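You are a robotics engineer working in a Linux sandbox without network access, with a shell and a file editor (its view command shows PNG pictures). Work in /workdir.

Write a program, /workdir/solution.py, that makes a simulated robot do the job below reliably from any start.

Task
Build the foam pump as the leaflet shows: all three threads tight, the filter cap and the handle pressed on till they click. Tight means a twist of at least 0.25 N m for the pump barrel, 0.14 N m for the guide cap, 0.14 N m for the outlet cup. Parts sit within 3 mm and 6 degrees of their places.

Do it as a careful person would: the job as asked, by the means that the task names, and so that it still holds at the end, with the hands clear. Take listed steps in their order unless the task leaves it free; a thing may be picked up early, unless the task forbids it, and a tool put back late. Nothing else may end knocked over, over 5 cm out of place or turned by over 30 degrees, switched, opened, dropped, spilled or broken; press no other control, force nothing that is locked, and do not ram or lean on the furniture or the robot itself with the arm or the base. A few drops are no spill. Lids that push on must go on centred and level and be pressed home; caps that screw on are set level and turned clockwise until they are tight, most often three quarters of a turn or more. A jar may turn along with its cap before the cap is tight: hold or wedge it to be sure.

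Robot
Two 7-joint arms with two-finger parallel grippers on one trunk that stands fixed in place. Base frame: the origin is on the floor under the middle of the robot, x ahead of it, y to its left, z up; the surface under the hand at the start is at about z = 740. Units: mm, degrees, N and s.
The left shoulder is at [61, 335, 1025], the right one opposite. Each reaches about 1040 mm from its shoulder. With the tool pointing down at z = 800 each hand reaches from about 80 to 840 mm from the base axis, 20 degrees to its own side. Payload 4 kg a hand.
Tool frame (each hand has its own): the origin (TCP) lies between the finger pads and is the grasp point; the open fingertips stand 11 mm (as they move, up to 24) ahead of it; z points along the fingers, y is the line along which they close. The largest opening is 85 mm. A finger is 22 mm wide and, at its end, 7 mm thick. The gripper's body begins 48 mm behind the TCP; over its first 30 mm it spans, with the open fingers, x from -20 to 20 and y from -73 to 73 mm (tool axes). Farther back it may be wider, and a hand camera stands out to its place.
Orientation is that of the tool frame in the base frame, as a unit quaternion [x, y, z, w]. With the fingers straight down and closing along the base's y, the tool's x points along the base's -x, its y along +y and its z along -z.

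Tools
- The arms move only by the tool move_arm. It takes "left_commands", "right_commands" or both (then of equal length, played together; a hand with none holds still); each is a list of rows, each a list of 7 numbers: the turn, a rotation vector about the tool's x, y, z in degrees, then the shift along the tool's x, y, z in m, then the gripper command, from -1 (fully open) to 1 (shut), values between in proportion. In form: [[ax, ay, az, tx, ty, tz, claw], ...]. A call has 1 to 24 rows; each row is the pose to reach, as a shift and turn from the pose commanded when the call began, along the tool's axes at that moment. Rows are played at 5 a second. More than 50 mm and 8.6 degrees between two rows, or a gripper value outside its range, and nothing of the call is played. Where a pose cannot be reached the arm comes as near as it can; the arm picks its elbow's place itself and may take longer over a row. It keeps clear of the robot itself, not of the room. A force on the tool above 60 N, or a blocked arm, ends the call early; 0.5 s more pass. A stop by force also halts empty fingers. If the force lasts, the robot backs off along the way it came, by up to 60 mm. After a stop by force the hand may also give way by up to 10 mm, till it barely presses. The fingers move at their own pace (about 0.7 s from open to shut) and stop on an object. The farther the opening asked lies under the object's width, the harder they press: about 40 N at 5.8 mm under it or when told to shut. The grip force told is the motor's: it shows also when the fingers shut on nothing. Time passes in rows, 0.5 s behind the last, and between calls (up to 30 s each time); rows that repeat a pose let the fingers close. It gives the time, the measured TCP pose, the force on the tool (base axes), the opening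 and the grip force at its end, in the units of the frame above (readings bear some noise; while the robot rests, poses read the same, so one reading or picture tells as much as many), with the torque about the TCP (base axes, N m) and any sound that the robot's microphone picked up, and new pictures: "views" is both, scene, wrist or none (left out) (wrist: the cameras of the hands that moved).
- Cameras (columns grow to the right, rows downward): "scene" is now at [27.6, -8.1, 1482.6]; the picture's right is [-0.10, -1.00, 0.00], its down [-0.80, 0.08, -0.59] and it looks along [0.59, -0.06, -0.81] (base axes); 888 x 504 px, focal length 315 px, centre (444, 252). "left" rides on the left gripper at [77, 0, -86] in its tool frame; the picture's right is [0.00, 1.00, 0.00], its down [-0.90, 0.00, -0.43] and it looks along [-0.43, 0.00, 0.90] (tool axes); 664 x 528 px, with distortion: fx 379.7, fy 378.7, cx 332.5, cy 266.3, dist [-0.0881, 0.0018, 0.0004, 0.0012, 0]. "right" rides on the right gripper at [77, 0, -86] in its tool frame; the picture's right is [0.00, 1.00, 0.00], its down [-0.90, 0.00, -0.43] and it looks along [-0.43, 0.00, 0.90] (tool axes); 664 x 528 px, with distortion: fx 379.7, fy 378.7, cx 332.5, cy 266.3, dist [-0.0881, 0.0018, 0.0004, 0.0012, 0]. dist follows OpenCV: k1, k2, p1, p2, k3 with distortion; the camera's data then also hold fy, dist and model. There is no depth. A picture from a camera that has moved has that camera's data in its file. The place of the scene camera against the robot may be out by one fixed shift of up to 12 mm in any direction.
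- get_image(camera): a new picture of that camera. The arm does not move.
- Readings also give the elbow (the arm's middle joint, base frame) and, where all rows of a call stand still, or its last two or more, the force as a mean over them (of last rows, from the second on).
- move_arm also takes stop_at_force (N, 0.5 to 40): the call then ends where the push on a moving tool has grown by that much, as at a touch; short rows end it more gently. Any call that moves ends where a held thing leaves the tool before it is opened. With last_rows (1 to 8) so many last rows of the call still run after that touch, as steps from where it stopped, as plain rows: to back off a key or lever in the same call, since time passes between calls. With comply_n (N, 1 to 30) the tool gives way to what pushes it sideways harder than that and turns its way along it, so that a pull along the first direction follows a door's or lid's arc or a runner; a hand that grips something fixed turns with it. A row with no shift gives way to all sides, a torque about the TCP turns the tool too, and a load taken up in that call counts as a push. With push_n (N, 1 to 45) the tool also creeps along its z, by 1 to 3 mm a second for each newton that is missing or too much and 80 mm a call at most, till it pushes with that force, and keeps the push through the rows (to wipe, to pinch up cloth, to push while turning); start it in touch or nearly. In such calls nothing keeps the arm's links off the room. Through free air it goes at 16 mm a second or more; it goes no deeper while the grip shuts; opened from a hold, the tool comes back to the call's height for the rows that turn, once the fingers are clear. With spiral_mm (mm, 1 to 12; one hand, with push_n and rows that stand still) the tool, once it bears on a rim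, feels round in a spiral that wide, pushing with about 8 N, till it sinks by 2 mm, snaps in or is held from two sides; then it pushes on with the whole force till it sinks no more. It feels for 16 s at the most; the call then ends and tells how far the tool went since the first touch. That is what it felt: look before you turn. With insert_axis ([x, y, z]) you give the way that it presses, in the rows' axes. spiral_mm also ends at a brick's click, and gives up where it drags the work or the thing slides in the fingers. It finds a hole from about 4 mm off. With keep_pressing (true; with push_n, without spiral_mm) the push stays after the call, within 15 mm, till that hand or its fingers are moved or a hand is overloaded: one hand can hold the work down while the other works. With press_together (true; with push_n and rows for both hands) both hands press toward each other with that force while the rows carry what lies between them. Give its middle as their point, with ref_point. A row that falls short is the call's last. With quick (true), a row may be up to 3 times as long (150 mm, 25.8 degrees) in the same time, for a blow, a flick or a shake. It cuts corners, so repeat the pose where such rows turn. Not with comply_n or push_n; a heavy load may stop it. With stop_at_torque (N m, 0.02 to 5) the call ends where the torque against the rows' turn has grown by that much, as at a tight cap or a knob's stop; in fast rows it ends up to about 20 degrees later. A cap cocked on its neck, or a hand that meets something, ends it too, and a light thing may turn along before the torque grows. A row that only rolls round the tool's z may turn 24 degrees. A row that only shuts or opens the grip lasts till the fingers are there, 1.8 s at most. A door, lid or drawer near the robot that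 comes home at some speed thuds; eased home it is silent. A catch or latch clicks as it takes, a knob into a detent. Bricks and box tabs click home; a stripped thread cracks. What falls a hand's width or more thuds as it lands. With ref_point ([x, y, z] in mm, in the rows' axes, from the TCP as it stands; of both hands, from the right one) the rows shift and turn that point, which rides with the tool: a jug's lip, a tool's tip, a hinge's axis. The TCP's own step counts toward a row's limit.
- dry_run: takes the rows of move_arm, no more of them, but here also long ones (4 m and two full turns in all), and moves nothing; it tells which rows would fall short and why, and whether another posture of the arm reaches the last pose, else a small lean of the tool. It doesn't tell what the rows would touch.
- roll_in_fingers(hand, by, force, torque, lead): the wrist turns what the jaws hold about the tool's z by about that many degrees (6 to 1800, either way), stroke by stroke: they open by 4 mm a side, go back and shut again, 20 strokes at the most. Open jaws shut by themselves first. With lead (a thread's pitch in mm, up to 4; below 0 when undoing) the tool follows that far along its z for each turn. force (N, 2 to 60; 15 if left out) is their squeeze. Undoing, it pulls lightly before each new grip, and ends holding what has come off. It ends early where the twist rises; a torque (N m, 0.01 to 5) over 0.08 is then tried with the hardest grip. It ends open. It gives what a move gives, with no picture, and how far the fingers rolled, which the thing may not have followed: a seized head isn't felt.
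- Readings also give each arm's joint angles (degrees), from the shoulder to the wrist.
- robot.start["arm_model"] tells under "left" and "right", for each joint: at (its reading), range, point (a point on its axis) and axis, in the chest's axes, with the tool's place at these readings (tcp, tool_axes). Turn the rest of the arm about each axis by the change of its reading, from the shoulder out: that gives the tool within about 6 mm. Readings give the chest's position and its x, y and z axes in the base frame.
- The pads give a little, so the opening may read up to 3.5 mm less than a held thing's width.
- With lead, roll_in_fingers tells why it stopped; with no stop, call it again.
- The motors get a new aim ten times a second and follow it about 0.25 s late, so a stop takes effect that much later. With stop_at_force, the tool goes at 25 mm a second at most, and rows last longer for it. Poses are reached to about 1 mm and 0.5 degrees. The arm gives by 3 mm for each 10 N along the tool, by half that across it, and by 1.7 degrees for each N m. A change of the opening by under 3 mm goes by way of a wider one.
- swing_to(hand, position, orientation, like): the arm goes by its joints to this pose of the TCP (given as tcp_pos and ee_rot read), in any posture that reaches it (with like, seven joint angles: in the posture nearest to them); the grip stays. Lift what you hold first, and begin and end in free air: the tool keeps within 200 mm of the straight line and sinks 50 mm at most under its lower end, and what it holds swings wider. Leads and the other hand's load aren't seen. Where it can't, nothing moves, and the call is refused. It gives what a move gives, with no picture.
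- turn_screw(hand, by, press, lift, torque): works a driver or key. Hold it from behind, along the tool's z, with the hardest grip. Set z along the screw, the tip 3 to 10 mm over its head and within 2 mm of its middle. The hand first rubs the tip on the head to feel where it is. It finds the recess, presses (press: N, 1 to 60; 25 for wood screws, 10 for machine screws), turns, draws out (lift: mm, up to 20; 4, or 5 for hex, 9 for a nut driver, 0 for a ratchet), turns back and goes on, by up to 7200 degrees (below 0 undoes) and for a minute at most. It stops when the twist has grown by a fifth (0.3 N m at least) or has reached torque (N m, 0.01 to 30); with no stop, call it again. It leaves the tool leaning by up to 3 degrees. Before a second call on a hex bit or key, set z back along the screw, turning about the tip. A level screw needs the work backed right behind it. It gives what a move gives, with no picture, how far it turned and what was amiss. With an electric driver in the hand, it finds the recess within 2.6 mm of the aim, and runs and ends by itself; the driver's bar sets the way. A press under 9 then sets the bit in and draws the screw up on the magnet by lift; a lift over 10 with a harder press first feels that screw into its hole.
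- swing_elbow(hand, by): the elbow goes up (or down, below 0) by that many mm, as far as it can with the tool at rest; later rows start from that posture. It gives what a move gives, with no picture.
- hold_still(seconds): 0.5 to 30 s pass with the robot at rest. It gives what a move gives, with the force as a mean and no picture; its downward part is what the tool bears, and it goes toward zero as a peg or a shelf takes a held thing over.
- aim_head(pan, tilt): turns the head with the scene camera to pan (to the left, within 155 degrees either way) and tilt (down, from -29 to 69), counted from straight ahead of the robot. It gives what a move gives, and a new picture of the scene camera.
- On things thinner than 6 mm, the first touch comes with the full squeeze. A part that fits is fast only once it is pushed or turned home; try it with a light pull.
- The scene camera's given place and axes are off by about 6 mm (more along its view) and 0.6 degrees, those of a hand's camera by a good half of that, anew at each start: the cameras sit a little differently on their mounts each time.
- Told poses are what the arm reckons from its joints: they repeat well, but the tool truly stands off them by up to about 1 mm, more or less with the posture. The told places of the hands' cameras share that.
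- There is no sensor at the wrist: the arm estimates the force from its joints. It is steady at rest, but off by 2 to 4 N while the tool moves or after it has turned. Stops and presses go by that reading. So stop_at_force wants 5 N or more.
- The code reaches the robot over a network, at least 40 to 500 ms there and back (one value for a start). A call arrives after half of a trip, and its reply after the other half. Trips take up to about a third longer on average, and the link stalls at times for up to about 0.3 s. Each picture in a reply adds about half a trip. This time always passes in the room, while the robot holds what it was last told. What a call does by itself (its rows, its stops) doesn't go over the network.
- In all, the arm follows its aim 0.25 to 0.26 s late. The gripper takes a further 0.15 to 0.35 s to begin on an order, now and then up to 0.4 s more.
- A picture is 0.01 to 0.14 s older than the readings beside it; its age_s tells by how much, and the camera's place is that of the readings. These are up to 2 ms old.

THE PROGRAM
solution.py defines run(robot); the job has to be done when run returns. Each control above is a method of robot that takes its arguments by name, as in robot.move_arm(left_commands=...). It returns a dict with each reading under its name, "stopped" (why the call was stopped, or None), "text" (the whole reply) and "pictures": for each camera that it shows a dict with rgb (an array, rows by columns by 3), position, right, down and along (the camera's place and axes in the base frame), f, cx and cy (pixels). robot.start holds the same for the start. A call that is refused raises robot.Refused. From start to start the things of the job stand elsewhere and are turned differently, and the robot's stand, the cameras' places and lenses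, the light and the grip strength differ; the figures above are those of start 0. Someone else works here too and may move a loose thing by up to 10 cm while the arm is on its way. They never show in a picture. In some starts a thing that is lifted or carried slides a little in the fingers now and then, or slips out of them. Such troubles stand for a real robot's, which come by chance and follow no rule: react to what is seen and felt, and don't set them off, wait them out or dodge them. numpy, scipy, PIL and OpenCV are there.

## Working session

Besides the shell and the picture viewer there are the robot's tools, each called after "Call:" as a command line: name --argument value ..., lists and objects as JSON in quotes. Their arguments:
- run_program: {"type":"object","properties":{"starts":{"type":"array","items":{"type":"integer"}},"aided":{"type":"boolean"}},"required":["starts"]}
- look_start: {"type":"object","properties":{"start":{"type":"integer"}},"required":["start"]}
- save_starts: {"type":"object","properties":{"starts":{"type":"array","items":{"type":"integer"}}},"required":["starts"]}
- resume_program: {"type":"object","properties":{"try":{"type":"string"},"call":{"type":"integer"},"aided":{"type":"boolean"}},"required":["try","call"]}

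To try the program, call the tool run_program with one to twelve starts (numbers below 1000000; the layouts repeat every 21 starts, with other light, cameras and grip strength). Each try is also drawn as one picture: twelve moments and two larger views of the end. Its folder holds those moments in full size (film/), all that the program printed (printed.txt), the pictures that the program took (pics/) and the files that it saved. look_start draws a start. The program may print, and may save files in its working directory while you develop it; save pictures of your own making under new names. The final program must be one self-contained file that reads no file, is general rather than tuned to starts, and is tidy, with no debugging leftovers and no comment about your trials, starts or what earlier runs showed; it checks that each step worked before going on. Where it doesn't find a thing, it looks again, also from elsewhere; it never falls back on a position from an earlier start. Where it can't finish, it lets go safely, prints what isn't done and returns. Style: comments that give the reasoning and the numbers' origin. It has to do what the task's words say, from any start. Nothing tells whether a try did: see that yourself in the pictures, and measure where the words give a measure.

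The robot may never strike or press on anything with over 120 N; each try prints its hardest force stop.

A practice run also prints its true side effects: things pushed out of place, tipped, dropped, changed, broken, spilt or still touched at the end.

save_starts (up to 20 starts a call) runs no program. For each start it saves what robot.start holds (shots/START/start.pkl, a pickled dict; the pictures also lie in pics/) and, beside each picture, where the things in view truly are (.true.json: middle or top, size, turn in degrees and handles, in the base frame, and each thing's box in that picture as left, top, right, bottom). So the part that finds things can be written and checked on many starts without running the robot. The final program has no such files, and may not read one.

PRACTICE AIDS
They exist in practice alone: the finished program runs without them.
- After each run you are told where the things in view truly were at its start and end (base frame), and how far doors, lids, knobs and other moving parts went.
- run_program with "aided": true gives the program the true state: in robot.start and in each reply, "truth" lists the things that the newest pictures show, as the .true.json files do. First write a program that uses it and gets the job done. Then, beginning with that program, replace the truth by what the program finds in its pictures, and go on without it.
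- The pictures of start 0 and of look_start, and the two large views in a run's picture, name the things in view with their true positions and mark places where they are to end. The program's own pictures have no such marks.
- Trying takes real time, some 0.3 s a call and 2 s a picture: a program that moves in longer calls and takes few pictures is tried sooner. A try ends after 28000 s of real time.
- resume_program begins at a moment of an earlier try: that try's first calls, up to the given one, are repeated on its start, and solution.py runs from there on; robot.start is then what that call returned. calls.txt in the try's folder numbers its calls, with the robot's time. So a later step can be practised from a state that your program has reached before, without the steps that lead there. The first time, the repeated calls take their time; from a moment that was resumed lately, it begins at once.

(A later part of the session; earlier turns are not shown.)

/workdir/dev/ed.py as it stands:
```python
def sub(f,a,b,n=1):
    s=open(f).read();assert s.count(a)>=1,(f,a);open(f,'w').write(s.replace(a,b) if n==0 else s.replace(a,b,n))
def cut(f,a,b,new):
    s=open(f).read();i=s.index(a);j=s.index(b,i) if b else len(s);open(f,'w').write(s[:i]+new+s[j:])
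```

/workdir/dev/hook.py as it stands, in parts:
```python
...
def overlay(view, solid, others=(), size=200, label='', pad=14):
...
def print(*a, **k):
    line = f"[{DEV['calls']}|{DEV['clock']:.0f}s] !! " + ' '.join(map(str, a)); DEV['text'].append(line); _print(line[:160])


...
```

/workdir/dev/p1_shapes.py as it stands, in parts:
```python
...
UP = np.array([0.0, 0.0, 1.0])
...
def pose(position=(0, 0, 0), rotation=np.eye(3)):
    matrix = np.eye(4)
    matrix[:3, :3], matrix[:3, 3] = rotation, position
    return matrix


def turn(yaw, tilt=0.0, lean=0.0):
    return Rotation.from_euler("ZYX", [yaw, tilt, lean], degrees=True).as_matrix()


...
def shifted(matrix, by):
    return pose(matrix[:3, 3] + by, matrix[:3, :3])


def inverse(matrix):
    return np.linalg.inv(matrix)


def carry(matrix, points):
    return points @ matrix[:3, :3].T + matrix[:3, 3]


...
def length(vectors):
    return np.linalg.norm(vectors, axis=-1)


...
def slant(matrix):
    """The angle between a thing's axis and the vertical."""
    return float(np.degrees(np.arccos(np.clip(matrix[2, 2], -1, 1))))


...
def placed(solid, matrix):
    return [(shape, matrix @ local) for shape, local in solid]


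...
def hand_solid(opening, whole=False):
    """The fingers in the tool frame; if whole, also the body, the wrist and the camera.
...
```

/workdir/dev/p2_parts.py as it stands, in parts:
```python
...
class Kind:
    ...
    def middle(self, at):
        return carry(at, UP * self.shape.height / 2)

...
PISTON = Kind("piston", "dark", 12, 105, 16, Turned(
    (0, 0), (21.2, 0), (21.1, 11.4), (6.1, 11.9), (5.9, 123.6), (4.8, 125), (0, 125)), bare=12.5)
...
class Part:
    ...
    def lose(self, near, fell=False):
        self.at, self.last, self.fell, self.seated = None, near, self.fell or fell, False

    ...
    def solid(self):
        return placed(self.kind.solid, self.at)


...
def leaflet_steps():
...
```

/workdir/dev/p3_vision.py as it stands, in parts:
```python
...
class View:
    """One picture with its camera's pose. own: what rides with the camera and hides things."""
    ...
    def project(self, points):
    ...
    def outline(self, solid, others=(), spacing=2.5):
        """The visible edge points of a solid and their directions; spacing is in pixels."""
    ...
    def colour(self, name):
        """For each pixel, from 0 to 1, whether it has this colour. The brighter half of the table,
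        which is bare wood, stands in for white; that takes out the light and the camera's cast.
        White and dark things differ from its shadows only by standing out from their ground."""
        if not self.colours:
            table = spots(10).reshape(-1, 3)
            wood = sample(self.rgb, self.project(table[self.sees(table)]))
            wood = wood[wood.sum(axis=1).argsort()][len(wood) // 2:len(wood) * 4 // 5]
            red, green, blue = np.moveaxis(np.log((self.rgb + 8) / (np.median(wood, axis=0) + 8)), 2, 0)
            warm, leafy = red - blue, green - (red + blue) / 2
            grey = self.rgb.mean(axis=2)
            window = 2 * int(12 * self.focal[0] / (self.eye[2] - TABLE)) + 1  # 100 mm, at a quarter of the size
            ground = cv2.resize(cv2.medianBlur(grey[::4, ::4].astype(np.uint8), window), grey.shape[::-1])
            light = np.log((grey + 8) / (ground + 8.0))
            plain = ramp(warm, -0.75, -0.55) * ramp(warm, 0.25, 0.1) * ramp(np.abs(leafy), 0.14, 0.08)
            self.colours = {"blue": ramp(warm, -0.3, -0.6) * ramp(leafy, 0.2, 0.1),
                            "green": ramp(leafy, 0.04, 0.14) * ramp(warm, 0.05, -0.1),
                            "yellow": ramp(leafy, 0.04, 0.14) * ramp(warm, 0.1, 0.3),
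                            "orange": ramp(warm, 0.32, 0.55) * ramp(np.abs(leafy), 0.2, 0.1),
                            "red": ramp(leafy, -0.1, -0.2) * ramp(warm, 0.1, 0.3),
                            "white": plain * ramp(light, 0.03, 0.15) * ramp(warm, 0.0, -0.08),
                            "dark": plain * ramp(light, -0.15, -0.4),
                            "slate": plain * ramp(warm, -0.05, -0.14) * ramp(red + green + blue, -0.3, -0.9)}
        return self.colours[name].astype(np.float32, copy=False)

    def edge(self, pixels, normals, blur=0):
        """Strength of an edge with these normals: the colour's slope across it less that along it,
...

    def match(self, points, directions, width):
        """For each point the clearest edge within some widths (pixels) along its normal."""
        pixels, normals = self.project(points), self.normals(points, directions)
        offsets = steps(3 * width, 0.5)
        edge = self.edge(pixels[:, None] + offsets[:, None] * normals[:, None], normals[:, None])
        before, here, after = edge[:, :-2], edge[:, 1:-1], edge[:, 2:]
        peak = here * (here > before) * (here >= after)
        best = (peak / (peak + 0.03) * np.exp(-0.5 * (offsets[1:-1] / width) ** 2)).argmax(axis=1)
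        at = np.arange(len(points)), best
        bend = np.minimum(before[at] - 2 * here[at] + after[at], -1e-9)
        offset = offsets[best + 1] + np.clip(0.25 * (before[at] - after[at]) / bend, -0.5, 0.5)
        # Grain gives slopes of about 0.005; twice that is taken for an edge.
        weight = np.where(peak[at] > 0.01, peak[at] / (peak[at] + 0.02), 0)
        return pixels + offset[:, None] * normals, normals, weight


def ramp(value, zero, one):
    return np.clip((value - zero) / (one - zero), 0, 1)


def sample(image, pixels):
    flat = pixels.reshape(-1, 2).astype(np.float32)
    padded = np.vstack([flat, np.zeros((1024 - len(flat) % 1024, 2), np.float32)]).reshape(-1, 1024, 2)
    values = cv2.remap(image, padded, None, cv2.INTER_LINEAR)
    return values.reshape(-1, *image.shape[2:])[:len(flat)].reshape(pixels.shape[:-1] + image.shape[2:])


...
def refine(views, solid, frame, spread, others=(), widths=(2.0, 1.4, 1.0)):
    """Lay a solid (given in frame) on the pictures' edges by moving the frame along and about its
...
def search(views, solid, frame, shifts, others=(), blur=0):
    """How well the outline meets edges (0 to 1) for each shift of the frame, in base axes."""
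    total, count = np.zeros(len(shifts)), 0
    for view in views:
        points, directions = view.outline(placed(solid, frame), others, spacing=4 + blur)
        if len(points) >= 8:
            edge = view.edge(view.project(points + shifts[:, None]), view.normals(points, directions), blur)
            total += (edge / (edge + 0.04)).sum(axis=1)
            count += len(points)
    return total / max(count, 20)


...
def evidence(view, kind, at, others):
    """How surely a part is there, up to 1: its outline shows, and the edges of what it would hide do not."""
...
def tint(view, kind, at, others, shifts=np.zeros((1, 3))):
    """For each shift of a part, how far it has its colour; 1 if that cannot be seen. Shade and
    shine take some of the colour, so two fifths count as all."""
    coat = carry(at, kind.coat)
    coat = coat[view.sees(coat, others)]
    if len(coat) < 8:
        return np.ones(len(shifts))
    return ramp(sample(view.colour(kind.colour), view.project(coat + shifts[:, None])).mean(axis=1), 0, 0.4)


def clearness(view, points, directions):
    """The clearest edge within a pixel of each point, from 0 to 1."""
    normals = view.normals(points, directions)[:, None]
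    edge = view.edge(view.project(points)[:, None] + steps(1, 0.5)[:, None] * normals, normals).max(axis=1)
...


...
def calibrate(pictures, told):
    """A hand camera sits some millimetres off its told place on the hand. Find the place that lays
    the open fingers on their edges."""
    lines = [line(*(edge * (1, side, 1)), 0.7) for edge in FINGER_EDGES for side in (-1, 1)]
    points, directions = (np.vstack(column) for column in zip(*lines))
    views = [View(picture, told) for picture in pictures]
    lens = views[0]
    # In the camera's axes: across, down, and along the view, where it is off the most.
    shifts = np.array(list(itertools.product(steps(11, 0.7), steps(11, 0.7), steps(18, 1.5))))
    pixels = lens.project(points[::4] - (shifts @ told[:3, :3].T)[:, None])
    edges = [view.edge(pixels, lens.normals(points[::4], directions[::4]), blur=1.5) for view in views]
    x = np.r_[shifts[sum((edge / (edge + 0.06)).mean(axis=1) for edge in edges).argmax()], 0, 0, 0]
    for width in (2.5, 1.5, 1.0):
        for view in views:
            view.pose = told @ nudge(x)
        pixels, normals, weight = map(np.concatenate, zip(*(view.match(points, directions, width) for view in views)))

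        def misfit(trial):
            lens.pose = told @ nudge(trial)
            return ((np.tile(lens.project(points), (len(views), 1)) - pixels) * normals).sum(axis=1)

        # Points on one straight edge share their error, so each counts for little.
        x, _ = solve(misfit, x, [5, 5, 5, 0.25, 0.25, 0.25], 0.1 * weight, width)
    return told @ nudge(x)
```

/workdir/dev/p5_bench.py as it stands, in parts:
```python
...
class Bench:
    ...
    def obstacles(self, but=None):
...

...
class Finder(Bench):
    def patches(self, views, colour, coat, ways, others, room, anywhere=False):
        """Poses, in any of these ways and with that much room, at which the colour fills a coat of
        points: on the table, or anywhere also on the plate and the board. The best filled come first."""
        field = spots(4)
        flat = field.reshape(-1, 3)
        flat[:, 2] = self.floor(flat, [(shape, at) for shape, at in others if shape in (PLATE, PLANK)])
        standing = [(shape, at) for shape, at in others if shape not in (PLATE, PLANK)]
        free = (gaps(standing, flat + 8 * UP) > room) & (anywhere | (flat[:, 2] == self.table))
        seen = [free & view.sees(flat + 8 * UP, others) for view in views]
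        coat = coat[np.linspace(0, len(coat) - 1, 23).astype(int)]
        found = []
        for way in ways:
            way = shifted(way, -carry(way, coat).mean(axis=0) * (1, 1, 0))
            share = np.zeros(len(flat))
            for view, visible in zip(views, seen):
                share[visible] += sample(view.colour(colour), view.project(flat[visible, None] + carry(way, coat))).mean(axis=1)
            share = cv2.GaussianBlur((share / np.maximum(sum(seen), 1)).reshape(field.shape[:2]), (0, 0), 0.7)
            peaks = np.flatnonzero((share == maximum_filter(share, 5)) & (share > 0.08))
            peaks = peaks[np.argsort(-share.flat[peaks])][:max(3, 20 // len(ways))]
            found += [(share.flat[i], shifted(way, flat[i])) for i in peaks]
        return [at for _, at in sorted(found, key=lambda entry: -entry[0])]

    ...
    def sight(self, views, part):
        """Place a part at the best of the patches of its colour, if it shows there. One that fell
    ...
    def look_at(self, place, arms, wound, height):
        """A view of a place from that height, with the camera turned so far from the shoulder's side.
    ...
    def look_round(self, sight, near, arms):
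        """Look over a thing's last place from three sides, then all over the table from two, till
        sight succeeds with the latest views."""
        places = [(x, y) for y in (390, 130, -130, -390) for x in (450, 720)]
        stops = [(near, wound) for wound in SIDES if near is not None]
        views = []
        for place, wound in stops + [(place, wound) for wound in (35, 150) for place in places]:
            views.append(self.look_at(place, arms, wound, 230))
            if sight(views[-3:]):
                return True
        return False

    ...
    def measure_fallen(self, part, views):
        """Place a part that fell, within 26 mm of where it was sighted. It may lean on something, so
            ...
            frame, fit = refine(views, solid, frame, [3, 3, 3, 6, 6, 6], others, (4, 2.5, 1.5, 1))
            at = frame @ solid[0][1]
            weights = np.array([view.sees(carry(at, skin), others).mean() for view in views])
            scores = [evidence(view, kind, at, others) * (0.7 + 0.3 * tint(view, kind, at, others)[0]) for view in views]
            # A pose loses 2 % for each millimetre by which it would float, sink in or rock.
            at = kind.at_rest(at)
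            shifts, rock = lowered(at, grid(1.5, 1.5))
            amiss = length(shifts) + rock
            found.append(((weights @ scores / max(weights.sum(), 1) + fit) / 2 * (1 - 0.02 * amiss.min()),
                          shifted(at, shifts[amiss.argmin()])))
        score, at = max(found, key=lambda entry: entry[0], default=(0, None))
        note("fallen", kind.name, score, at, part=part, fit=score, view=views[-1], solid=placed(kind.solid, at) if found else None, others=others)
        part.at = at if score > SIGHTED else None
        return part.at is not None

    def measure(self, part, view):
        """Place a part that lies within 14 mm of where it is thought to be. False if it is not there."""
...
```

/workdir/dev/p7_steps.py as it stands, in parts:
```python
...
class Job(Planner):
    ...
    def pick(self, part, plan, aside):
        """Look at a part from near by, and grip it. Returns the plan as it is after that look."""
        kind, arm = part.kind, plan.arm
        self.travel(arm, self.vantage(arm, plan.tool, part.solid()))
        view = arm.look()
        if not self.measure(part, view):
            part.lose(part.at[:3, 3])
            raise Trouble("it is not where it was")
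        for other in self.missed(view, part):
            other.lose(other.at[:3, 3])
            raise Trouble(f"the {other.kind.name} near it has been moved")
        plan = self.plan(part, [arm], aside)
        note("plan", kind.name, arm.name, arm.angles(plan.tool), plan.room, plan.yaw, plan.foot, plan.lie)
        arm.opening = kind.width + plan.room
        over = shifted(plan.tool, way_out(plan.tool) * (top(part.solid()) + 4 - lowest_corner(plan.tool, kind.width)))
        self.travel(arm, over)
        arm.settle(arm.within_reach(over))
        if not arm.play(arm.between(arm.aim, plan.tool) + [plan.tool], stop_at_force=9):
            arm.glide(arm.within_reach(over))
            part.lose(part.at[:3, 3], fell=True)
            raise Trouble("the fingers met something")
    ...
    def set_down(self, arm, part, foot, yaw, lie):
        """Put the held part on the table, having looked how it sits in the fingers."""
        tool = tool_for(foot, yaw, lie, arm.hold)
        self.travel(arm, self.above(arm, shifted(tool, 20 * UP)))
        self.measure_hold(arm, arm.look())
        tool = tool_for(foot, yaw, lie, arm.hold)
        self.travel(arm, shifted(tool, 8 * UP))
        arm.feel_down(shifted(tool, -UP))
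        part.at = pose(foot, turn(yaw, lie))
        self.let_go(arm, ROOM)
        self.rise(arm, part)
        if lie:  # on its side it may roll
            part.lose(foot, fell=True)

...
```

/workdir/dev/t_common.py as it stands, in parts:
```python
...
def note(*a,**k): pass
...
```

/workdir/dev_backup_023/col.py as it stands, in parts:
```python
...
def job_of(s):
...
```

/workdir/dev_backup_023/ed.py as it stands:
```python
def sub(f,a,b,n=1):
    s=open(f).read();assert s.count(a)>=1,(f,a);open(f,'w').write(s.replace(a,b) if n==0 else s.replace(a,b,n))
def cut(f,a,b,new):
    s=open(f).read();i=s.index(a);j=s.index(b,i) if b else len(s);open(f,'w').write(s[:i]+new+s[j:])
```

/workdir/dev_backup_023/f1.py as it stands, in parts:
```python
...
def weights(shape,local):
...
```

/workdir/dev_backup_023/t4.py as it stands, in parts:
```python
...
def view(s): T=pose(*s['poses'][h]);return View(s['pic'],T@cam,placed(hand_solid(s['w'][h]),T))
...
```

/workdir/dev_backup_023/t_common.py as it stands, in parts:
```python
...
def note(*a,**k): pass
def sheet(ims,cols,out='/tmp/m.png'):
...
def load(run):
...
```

```bash
cd /workdir/dev; cat > /tmp/e5.py <<'E'
from ed import *
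f='p3_vision.py'
sub(f,'''    def match(self, points''','''    def sweep(self, points, shifts, measure):
        """For each shift of the points, the mean of a measure of their pixels. It is done in
        pieces, which keeps the memory small."""
        pieces = np.array_split(shifts, 1 + len(shifts) * len(points) // 50000)
        return np.concatenate([measure(self.project(points + piece[:, None])).mean(axis=1) for piece in pieces])

    def on_edges(self, points, directions, shifts, blur=0, faint=0.04):
        """For each shift of an outline, how well it meets edges, from 0 to 1. A faint one counts half."""
        normals = self.normals(points, directions)
        return self.sweep(points, shifts, lambda pixels: 1 - faint / (self.edge(pixels, normals, blur) + faint))

    def on_colour(self, points, name, shifts):
        """For each shift of the points, the share of them that has this colour."""
        return self.sweep(points, shifts, functools.partial(sample, self.colour(name)))

    def match(self, points''')
sub(f,'''            edge = view.edge(view.project(points + shifts[:, None]), view.normals(points, directions), blur)
            total += (edge / (edge + 0.04)).sum(axis=1)
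''','''            total += len(points) * view.on_edges(points, directions, shifts, blur)
''')
sub(f,"ramp(sample(view.colour(kind.colour), view.project(coat + shifts[:, None])).mean(axis=1), 0, 0.4)","ramp(view.on_colour(coat, kind.colour, shifts), 0, 0.4)")
cut(f,"    pixels = lens.project(points[::4]","    for width in (2.5",'''    scores = sum(view.on_edges(points[::4], directions[::4], -shifts @ told[:3, :3].T, 1.5, faint=0.06) for view in views)
    x = np.r_[shifts[scores.argmax()], 0, 0, 0]
''')
sub(f,'''            light = np.log((grey + 8) / (ground + 8.0))''','''            light = np.log((grey + 8) / (ground.astype(np.float32) + 8))''')
sub(f,"return self.colours[name].astype(np.float32, copy=False)","return self.colours[name]")
f='p5_bench.py'
sub(f,"share[visible] += sample(view.colour(colour), view.project(flat[visible, None] + carry(way, coat))).mean(axis=1)","share[visible] += view.on_colour(carry(way, coat), colour, flat[visible])")
sub(f,'''            views.append(self.look_at(place, arms, wound, 230))
            if sight(views[-3:]):''','''            views = views[-2:] + [self.look_at(place, arms, wound, 230)]
            if sight(views):''')
sub('h3.py',"Refused=KeyError","Refused=ZeroDivisionError")
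E
python3 - < /tmp/e5.py; python3 h3.py 024_start85 24; cd ../runs; python3 - <<'E'
import re
def show(run,a,b,pat,n=14):
    print('==',run);k=0
    for l in open(f'{run}/notes.txt'):
        m=re.match(r'\[(\d+)',l)
        if m and a<=int(m[1])<=b and re.search(pat,l) and k<n: print(re.sub(r' +',' ',l.strip())[:150]);k+=1
show('024_start82',80,200,'sight|fallen|measure|plan|!!|grip',22)
show('024_start88',43,130,'fallen|measure|plan|!!|grip|tamp|seated',12)
show('024_start90',136,190,'fallen|measure|plan|!!|grip|tamp|hold|insert',14)
show('024_start84',100,116,'fallen|measure|plan|!!|grip|tamp|hold|insert',14)
E
```

```text
1 swing_to rss 121 peak 136 cpu 1
8 move_arm rss 130 peak 182 cpu 1
13 aim_head rss 147 peak 195 cpu 2
14 move_arm rss 336 peak 336 cpu 9
16 move_arm rss 153 peak 353 cpu 28
end 24 144 353 28
== 024_start82
[80|212s] !! valve cage: it slipped out of the fingers
[82|216s] sight valve cage 0.53 [608.8 39.2 756.8]y0 ERR [-47.2 89.2 -21.6] z778 t0 y-99
[88|234s] fallen valve cage 0.36 [618.9 18.6 768.7]/90@-180 fit=0.36 ERR [-46.8 68.6 -19.3] z778 t0 y-99
[90|246s] sight valve cage 0.49 [614.1 30.4 776.2]/176@0 ERR [-41.2 80.4 -21.4] z778 t0 y-99
[92|256s] sight valve cage 0.55 [603. 29.6 768.7]/90@0 ERR [-43.3 79.6 -19.3] z778 t0 y-99
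[99|282s] fallen valve cage 0.35 [619.5 18.1 768.7]/90@-180 fit=0.35 ERR [-46.2 68.1 -19.3] z778 t0 y-99
[102|303s] sight valve cage 0.53 [633.8 26.4 768.7]/90@180 ERR [-31.9 76.4 -19.3] z778 t0 y-99
[108|330s] fallen valve cage 0.35 [644.6 31.2 765.3]/49@-39 fit=0.35 ERR [ -5.7 76.6 -16.4] z778 t0 y-99
[111|352s] sight valve cage 0.78 [618.1 -65.2 776.2]/176@0 ERR [-37.2 -15.2 -21.4] z778 t0 y-99
[118|379s] fallen valve cage 0.35 [597.5 -60.9 772.7]/104@-0 fit=0.35 ERR [-49.1 -11. -17.6] z778 t0 y-99
[121|401s] sight valve cage 0.52 [622.1 14.3 768.7]/90@-72 ERR [-30.9 55.2 -19.3] z778 t0 y-99
[127|422s] fallen valve cage 0.38 [619.4 15.6 768.7]/90@-180 fit=0.38 ERR [-46.2 65.6 -19.3] z778 t0 y-99
[130|449s] sight valve cage 0.53 [ 606.4 -110.4 756.8]y0 ERR [-49.6 -60.4 -21.6] z778 t0 y-99
[137|476s] fallen valve cage 0.33 [ 619. -115.8 768.7]/90@179 fit=0.33 ERR [-46.6 -65.6 -19.3] z778 t0 y-99
[140|491s] sight valve cage 0.48 [647.4 -7.2 768.7]/90@0 ERR [ 1.1 42.8 -19.3] z778 t0 y-99
[142|507s] sight valve cage 0.60 [616.6 -30.4 768.7]/90@180 ERR [-49.1 19.6 -19.3] z778 t0 y-99
[148|533s] fallen valve cage 0.37 [617.9 -27.7 768.7]/90@180 fit=0.37 ERR [-47.8 22.3 -19.3] z778 t0 y-99
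[151|560s] sight valve cage 0.50 [647.4 -10.8 768.7]/90@0 ERR [ 1.1 39.2 -19.3] z778 t0 y-99
[157|587s] fallen valve cage 0.37 [661.3 -9.2 768.7]/90@-180 fit=0.37 ERR [ -4.3 40.8 -19.3] z778 t0 y-99
[160|602s] sight valve cage 0.41 [658.4 -92.4 756.8]y0 ERR [ 2.4 -42.4 -21.6] z778 t0 y-99
[163|615s] sight valve cage 0.51 [256.1 338. 759.2]/176@0 ERR [-399.2 388. -38.4] z778 t0 y-99
[164|626s] !! valve cage: the left arm did not get there: out of reach
== 024_start88
[43|124s] !! marble: it slipped out of the fingers
[45|128s] seated marble 0.40 [ 0.1 -0.1 8. ]y-0 fit=0.35 ERR [ 0. -78.7 9.1] z772 t26 y166
[48|134s] tamp marble [ 0.1 -0.2 -4.3] [-0.8 -0.6 -0.3] ERR [ 0. -78.7 9.1] z772 t26 y166
[49|136s] !! marble: its seat feels empty
[59|164s] fallen marble 0.71 [787.7 -66.8 740.2]y-127 fit=0.71 ERR [-0.3 -0.8 -0.1] z734 t62 y-28
[63|188s] measure marble 0.85 [788.4 -65.7 740.2]y-127 fit=0.69 ERR [ 0.4 0.3 -0.1] z734 t62 y-28
[63|188s] !! marble: no hand can get at it where it seems to be
[74|229s] fallen marble 0.68 [787.8 -66.8 740.2]y91 fit=0.68 ERR [-0.2 -0.8 -0.1] z734 t62 y-28
[74|229s] !! marble: no hand can get at it where it seems to be
[85|283s] fallen marble 0.71 [787.8 -66.8 740.2]y89 fit=0.71 ERR [-0.2 -0.8 -0.1] z734 t62 y-28
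[85|283s] !! marble: no hand can get at it where it seems to be
[96|338s] fallen marble 0.65 [787.9 -66.7 740.2]y87 fit=0.65 ERR [-0.1 -0.7 -0.1] z734 t62 y-28
== 024_start90
[136|376s] !! filter cap: it slipped out of the fingers
[145|406s] fallen filter cap 0.27 [592.6 37.2 820.3]/132@-86 fit=0.27 ERR [-140.5 32.1 55.3] z740 t180 y106
[145|406s] !! filter cap: it does not sit in its seat
[156|468s] fallen filter cap 0.75 [735.6 -7.4 771.7]/180@-24 fit=0.75 ERR [ 1.6 -1.4 1.7] z740 t180 y106
[158|503s] measure filter cap 0.80 [735.5 -6.6 771.7]/180@-24 fit=0.65 ERR [ 1.5 -0.6 1.7] z740 t180 y106
[158|503s] plan filter cap right [-144.1 45. 0. ] 18 -120 [ 430. -150. 764.2] 90.00
[162|526s] grip filter cap 45.00 29.60 [-1.2 0. -0.4]
[164|534s] !! filter cap: it slipped out of the fingers
[172|560s] fallen filter cap 0.78 [ 424.9 -158.5 741.7]y163 fit=0.78 ERR [ 0.9 -0.5 1.7] z740 t180 y50
[175|585s] measure filter cap 0.79 [ 424.9 -158.2 741.7]y163 fit=0.67 ERR [ 0.9 -0.2 1.7] z740 t180 y50
[175|585s] plan filter cap right [-0. 0. 0.] 18 0 None 0
[178|592s] grip filter cap 45.00 29.50 [ 0.4 1.7 -0.2]
[181|600s] hold filter cap [-1. 0. 1.5]/1@0 [-1.2 -0. 1.8]/1@0 0.69 fit=0.65 ERR [ 2.4 -1.3 0.4] z797 t180 y50
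[184|607s] insert filter cap 0 [ 0.6 0.5 24.5] [0.1 0.1 2. ] None ERR [ 2.9 -0.6 0.7] z783 t179 y55
== 024_start84
[100|260s] insert valve cage 0.83 [ 0.1 -0.3 0.7] [ 0.7 0.1 -0.5] None ERR [-0.3 -0.5 0.1] z778 t0 y-18
[106|274s] measure valve cage 0.85 [687.6 437.3 740. ]y0 fit=0.90 ERR [-0.4 0.3 -0.4] z740 t0 y89
[106|274s] plan valve cage left [30. 0. 0.] 18 30 None 0
[112|284s] grip valve cage 14.70 0.00 [-0.7 0.4 1.6]
[114|287s] !! valve cage: the fingers did not close on it
```

```bash
cd /workdir/dev; cat > h4.py <<'E'
# the three close views of each locate, cached
from col import *
def cases(f):
    L=pickle.load(open(f,'rb'));out=[];views=[];prev=None
    for e in L:
        r=e.get('reply')
        if r: views+=[(h,r['pictures'][h],r) for h in('left','right') if h in r['pictures']]
        elif e['note']=='fallen':
            st=e['state'];k=[n for n,p in enumerate(st['parts']) if not p['fitted'] and leaflet_steps()[n].kind.name==e['raw'][0]][0]
            out.append(dict(run=f.split('/')[3],call=e['call'],state=st,k=k,at=st['parts'][k]['at'],views=views[-3:],raw=e['raw'],text=e['values']))
    return out
def views_of(c):
    V=[]
    for h,p,r in c['views']:
        a=c['state']['arms'][h=='right'];p=dict(p);p['rgb']=cv2.imdecode(p['rgb'],1);at=pose(r[h+'_tcp_pos'],Rotation.from_quat(r[h+'_ee_rot']).as_matrix())
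        V.append(View(p,at@a['camera'],placed(hand_solid(r[h+'_grip_width']),at)))
    return V
def allc(runs): return sum([cases(f) for r in runs for f in sorted(glob.glob(f'/workdir/runs/{r}*/log.pkl'))],[])
if __name__=='__main__':
    ims=[]
    for c in allc(sys.argv[1:]):
        n,s,at=c['raw'];j=job_of(c);p=j.parts[c['k']];k=p.kind
        if s<.5 or k.either_way or k is PISTON: continue
        V=views_of(c);o=j.obstacles(p);res=[]
        for a in (at,at@pose(UP*k.shape.height,turn(0,180))):
            frame=pose(k.middle(a));solid=placed(k.solid,inverse(frame)@a)
            frame,fit=refine(V,solid,frame,[3,3,3,3,3,3],o,(2.5,1.5,1));a=frame@solid[0][1]
            res.append((a,fit,np.mean([evidence(v,k,a,o) for v in V])))
        u=[]
        for (a,_,_),(b,_,_) in (res,res[::-1]):
            cl=[]
            for v in V:
                P,D=v.outline(placed(k.solid,a),o);Q,_=v.outline(placed(k.solid,b),o,spacing=1)
                if len(P) and len(Q):
                    far=length(v.project(P)[:,None]-v.project(Q)).min(1)>2
                    if far.any(): cl+=list(clearness(v,P[far],D[far]))
            u.append((len(cl),np.mean(cl)))
        tr=c['text'].split(' t')[-1].split()[0]
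        print(c['run'][-2:],c['call'],n[-6:],f't{slant(at):.0f}/{tr}',' | '.join(f'f{f:.2f} e{e:.2f} u{m}:{x:.2f}' for (a,f,e),(m,x) in zip(res,u)))
        if n=='filter cap' and len(ims)<12: ims+=[overlay(v,placed(k.solid,at),o,size=200,label=f"{c['run'][-2:]}:{c['call']}") for v in V]
    sheet(ims,6)
E
python3 h4.py 024; python3 - <<'E'
from t_common import *
L=load('024_start82');e=[e for e in L if e['call']<=93 and 'left' in (e.get('reply') or {}).get('pictures',{})]
m=cv2.imread('/tmp/m.png');x=np.hstack([cv2.resize(k['reply']['pictures']['left']['rgb'][::-1,::-1,::-1],(600,477)) for k in (e[-6],e[-2])]);cv2.imwrite('/tmp/m.png',np.vstack([m,x]))
E
```

```text
81 142 er cap t0/0 f0.79 e0.72 u24:0.70 | f0.60 e0.60 u248:0.32
81 153 er cap t0/0 f0.77 e0.72 u25:0.71 | f0.58 e0.60 u247:0.33
81 202 et cup t89/90 f0.61 e0.63 u408:0.48 | f0.34 e0.55 u412:0.34
81 269 barrel t92/92 f0.62 e0.69 u449:0.57 | f0.34 e0.61 u399:0.42
81 293 barrel t92/92 f0.68 e0.66 u451:0.58 | f0.40 e0.58 u437:0.41
81 380 de cap t18/18 f0.73 e0.76 u518:0.76 | f0.23 e0.46 u719:0.31
83 184 et cup t0/0 f0.70 e0.67 u504:0.64 | f0.32 e0.56 u376:0.50
83 242 barrel t92/92 f0.72 e0.73 u401:0.64 | f0.39 e0.58 u398:0.34
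83 264 barrel t92/92 f0.77 e0.74 u370:0.66 | f0.41 e0.59 u385:0.37
83 391 handle t0/0 f0.87 e0.81 u429:0.78 | f0.33 e0.40 u595:0.22
84 122 e cage t0/0 f0.74 e0.76 u31:0.91 | f0.46 e0.62 u189:0.30
84 367 handle t176/180 f0.71 e0.76 u371:0.64 | f0.51 e0.77 u145:0.46
84 394 handle t90/90 f0.52 e0.60 u520:0.62 | f0.26 e0.32 u414:0.15
88 304 barrel t92/92 f0.65 e0.74 u340:0.65 | f0.43 e0.58 u325:0.27
89 89 e cage t0/0 f0.89 e0.85 u38:0.92 | f0.56 e0.66 u215:0.25
89 164 er cap t0/0 f0.79 e0.73 u59:0.76 | f0.44 e0.59 u306:0.34
89 240 barrel t0/0 f0.75 e0.79 u556:0.77 | f0.41 e0.58 u553:0.30
89 389 handle t176/180 f0.80 e0.79 u596:0.76 | f0.36 e0.50 u434:0.30
89 422 handle t90/90 f0.70 e0.65 u464:0.67 | f0.32 e0.32 u539:0.16
90 156 er cap t180/180 f0.74 e0.79 u323:0.80 | f0.71 e0.80 u65:0.81
90 172 er cap t0/180 f0.78 e0.78 u29:0.82 | f0.78 e0.78 u262:0.79
91 81 e cage t0/0 f0.88 e0.80 u33:0.92 | f0.54 e0.61 u197:0.19
91 202 er cap t0/0 f0.85 e0.73 u30:0.70 | f0.60 e0.58 u273:0.23
91 392 handle t49/46 f0.87 e0.73 u470:0.68 | f0.30 e0.37 u587:0.18
```

View /tmp/m.png

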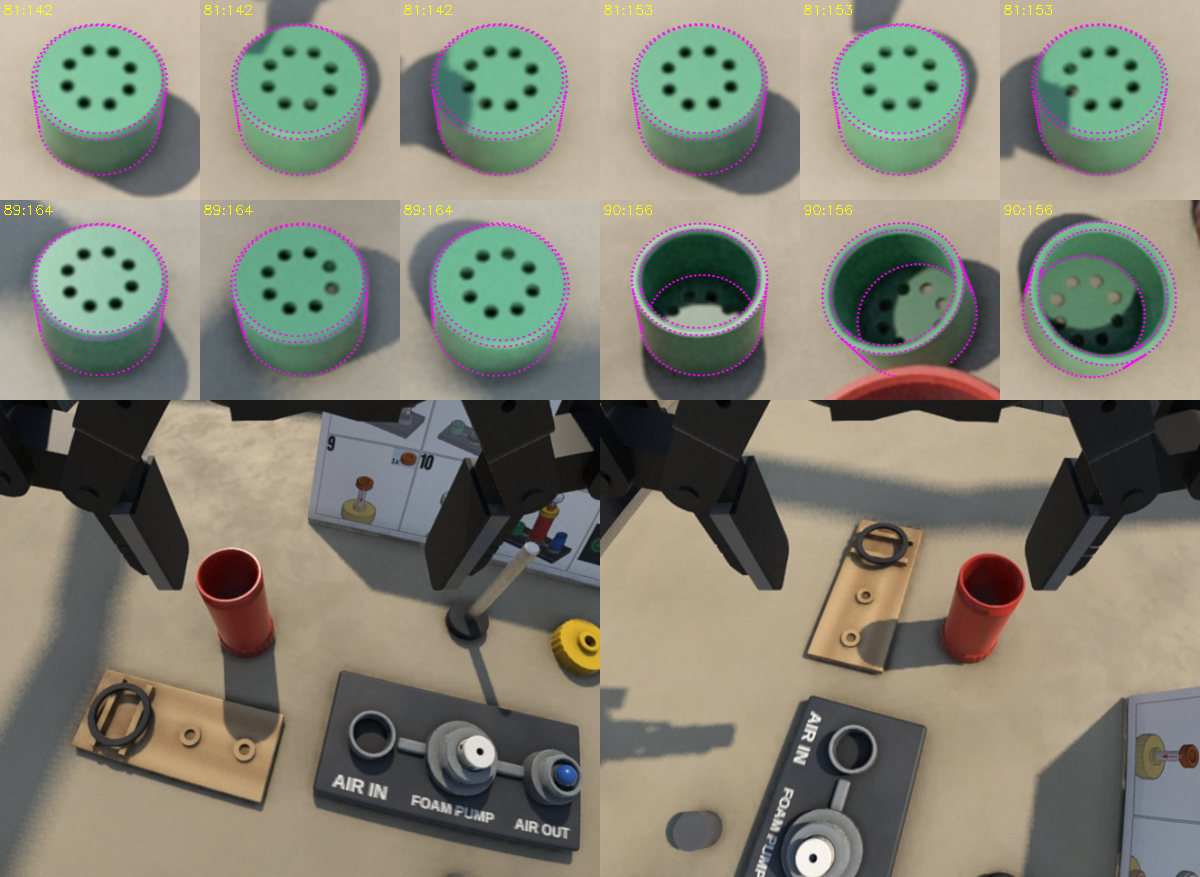

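```bash
cd /workdir/dev; cat > /tmp/e5.py <<'E'
from ed import *
f='p5_bench.py'
cut(f,"            found.append(((weights @ scores","        note(\"fallen\"",'''            score = (weights @ scores / max(weights.sum(), 1) + fit) / 2 * (1 - 0.02 * amiss.min())
            # A cap upside down shows all the rims of an upright one and more, so longer outlines count more.
            extent = sum(len(view.outline(placed(kind.solid, at), others)[0]) for view in views)
            found.append(((score - 0.45) * extent, score, shifted(at, shifts[amiss.argmin()])))
        _, score, at = max(found, key=lambda entry: entry[0], default=(0, 0, None))
''')
f='p7_steps.py'
sub(f,"        if lie:  # on its side it may roll\n            part.lose(foot, fell=True)","        # On its side it may roll, and one that fell may be turned otherwise than it seemed.\n        if lie or part.fell:\n            part.lose(foot, fell=True)")
sub(f,"        kind, arm = part.kind, plan.arm\n","        kind, arm, before = part.kind, plan.arm, part.at\n")
sub(f,"        plan = self.plan(part, [arm], aside)\n",'''        if length((part.at - before)[:3, 3]) > 2:
            plan = self.plan(part, [arm], aside)
        else:
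            plan = plan._replace(tool=part.at @ inverse(before) @ plan.tool)
''')
E
python3 - < /tmp/e5.py; cat > h5.py <<'E'
from h4 import *
from multiprocessing import Pool
import t_common
def one(c):
    j=job_of(c);p=j.parts[c['k']];V=views_of(c);got=[]
    t_common.note=lambda tag,n,s,at,**k:got.extend((s,at));j.measure_fallen(p,V);s,at=got;n,s0,a0=c['raw']
    d=length(p.kind.middle(at)-p.kind.middle(a0))
    return f"{c['run'][-2:]}:{c['call']} {n[-6:]} {s0:.2f}>{s:.2f} t{slant(a0):.0f}>{slant(at):.0f}/{c['text'].split(' t')[-1].split()[0]} d{d:.1f}" if (d>1 or abs(slant(a0)-slant(at))>2 or abs(s-s0)>.03) and max(s,s0)>.45 else f'{s:.2f}'
C=[c for c in allc(sys.argv[1:]) if c['run'][-2:]!='82' or c['call']<130]
with Pool(2) as P: print(' | '.join(P.map(one,C,1)))
E
time python3 h5.py 024; python3 mk.py dev x2.py; (while true; do echo $(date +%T) $(free -m | awk '/Mem/{print $3}') $(ps -eo rss,comm --sort=-rss | awk 'NR>1&&NR<5{printf "%d:%s ",$1/1024,$2}'); sleep 3; done > /tmp/mem.txt 2>&1 &) 
```

```text
0.76 | 0.74 | 0.16 | 0.62 | 0.11 | 0.64 | 0.66 | 0.73 | 0.36 | 0.35 | 0.35 | 0.35 | 0.38 | 0.69 | 0.67 | 0.15 | 0.71 | 0.75 | 0.82 | 0.75 | 0.28 | 0.73 | 0.73 | 0.21 | 0.73 | 0.56 | 0.75 | 0.69 | 0.62 | 0.35 | 0.73 | 0.66 | 0.21 | 0.69 | 0.63 | 0.68 | 0.65 | 0.71 | 0.68 | 0.71 | 0.65 | 0.66 | 0.70 | 0.67 | 0.72 | 0.70 | 0.69 | 0.23 | 0.87 | 0.74 | 0.76 | 0.15 | 0.82 | 0.82 | 0.77 | 0.31 | 0.66 | 0.20 | 0.75 | 90:172 er cap 0.78>0.75 t0>180/180 d0.1 | 0.20 | 0.83 | 0.58 | 0.77 | 0.16 | 0.80
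real	3m37.897s
user	7m2.652s
sys	0m1.654s
```

```bash
cd /workdir/dev; ls; cat mk.py; sort -k2 -n /tmp/mem.txt | tail -3; free -m; wc -l p*.py; cat x2.py
```

```text
b1.py
b2.py
b3.py
b4.py
b5.py
b6.py
b7.py
c1.py
c2.py
c3.py
cal6L.npy
col.py
d1.py
d2.py
d3.py
d4.py
d5.py
e1.py
e2.py
e3.py
e4.py
e5.py
ed.py
f1.py
f2.py
f3.py
f4.py
f5.py
f6.py
g1.py
g2.py
g3.py
g4.py
h1.py
h2.py
h3.py
h4.py
h5.py
hook.py
lg.py
lib0.py
lib1.py
mk.py
mont.py
n1.py
old
p1_shapes.py
p2_parts.py
p3_vision.py
p4_arm.py
p5_bench.py
p6_plan.py
p7_steps.py
s1.py
s2.py
s3.py
s4.py
shots.py
t1.py
t2.py
t3.py
t4.py
t5.py
t6.py
t7.py
t_common.py
v0.py
v1.py
v2.py
x1.py
x2.py
# usage: mk.py dev [run call] [x.py] | final
import sys,glob,pickle,base64,zlib,re
src=''.join(open(f).read() for f in sorted(glob.glob('/workdir/dev/p[0-9]_*.py')))
args=sys.argv[2:];extra=''.join(open(a).read() for a in args if a.endswith('.py'));args=[a for a in args if not a.endswith('.py')];res=''
if sys.argv[1]=='final':
    open('/workdir/solution.py','w').write(re.sub(r'(?m)^ *note\(.*\n','',src));sys.exit()
if args:
    L=pickle.load(open(glob.glob(f'/workdir/runs/{args[0]}*/log.pkl')[0],'rb'));call=int(args[1])
    st=[e for e in L if e.get('note') and e['call']<=call][-1]['state'];st['call']=call
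    res=base64.b64encode(zlib.compress(pickle.dumps(st))).decode()
open('/workdir/solution.py','w').write(src+open('/workdir/dev/hook.py').read()+f"\nRESUME={res!r}\n"+extra)
06:53:32 372 19:python3.13 13:process_api 3:ps
06:53:53 372 19:python3.13 13:process_api 3:ps
06:53:56 372 19:python3.13 13:process_api 3:ps
               total        used        free      shared  buff/cache   available
Mem:            3984         372        3280          13         565        3611
Swap:              0           0           0
  295 p1_shapes.py
  149 p2_parts.py
  274 p3_vision.py
  148 p4_arm.py
  383 p5_bench.py
  160 p6_plan.py
  344 p7_steps.py
 1753 total

# practice only: let go of a carried part at a random moment, to exercise the recovery
import random
DEV['drops'] = {}
_travel = Bench.travel
def travel(self, arm, tool):
    part = arm.held
    if part is not None and id(part) not in DEV['drops'] and length(tool[:2, 3] - arm.aim[:2, 3]) > 70:
        rng = DEV.setdefault('rng', random.Random(int(abs(self.base[0, 3] * 1e4))))
        DEV['drops'][id(part)] = True
        if rng.random() < (0.2 if part.kind in (MARBLE, CAGE) else 0.33):
            play = arm.play
            def dropping(poses, **options):
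                arm.play = play
                n = max(2, int(len(poses) * rng.uniform(0.1, 0.95)))
                if n > 10: play(poses[:n - 10])
                part_poses = poses[max(n - 10, 0):n + 3]
                rows = [[*Rotation.from_matrix(m[:3, :3]).as_rotvec(degrees=True), *m[:3, 3] / 1000, 0] for m in (inverse(arm.aim) @ t for t in part_poses)]
                for i, r in enumerate(rows):
                    r[6] = float(np.clip(1 - 2 * (part.kind.width + 14 if i >= len(rows) - 5 else arm.opening) / OPEN, -1, 1))
                reply = dict(arm.robot.move_arm(**{arm.name + '_commands': np.array(rows).tolist()}))
                reply['stopped'] = 'the held thing left the tool'
                DEV['text'].append(f"[{DEV['calls']}] DROP {part.kind.name} at {reply[arm.name + '_tcp_pos']}")
                arm.read(reply)
            arm.play = dropping
    return _travel(self, arm, tool)
Bench.travel = travel
def print(*a, **k):
    line = f"[{DEV['calls']}|{DEV['clock']:.0f}s] !! " + ' '.join(map(str, a)); DEV['text'].append(line)
    if 'fitted' in line or 'built' in line: _print(line[:160])
```

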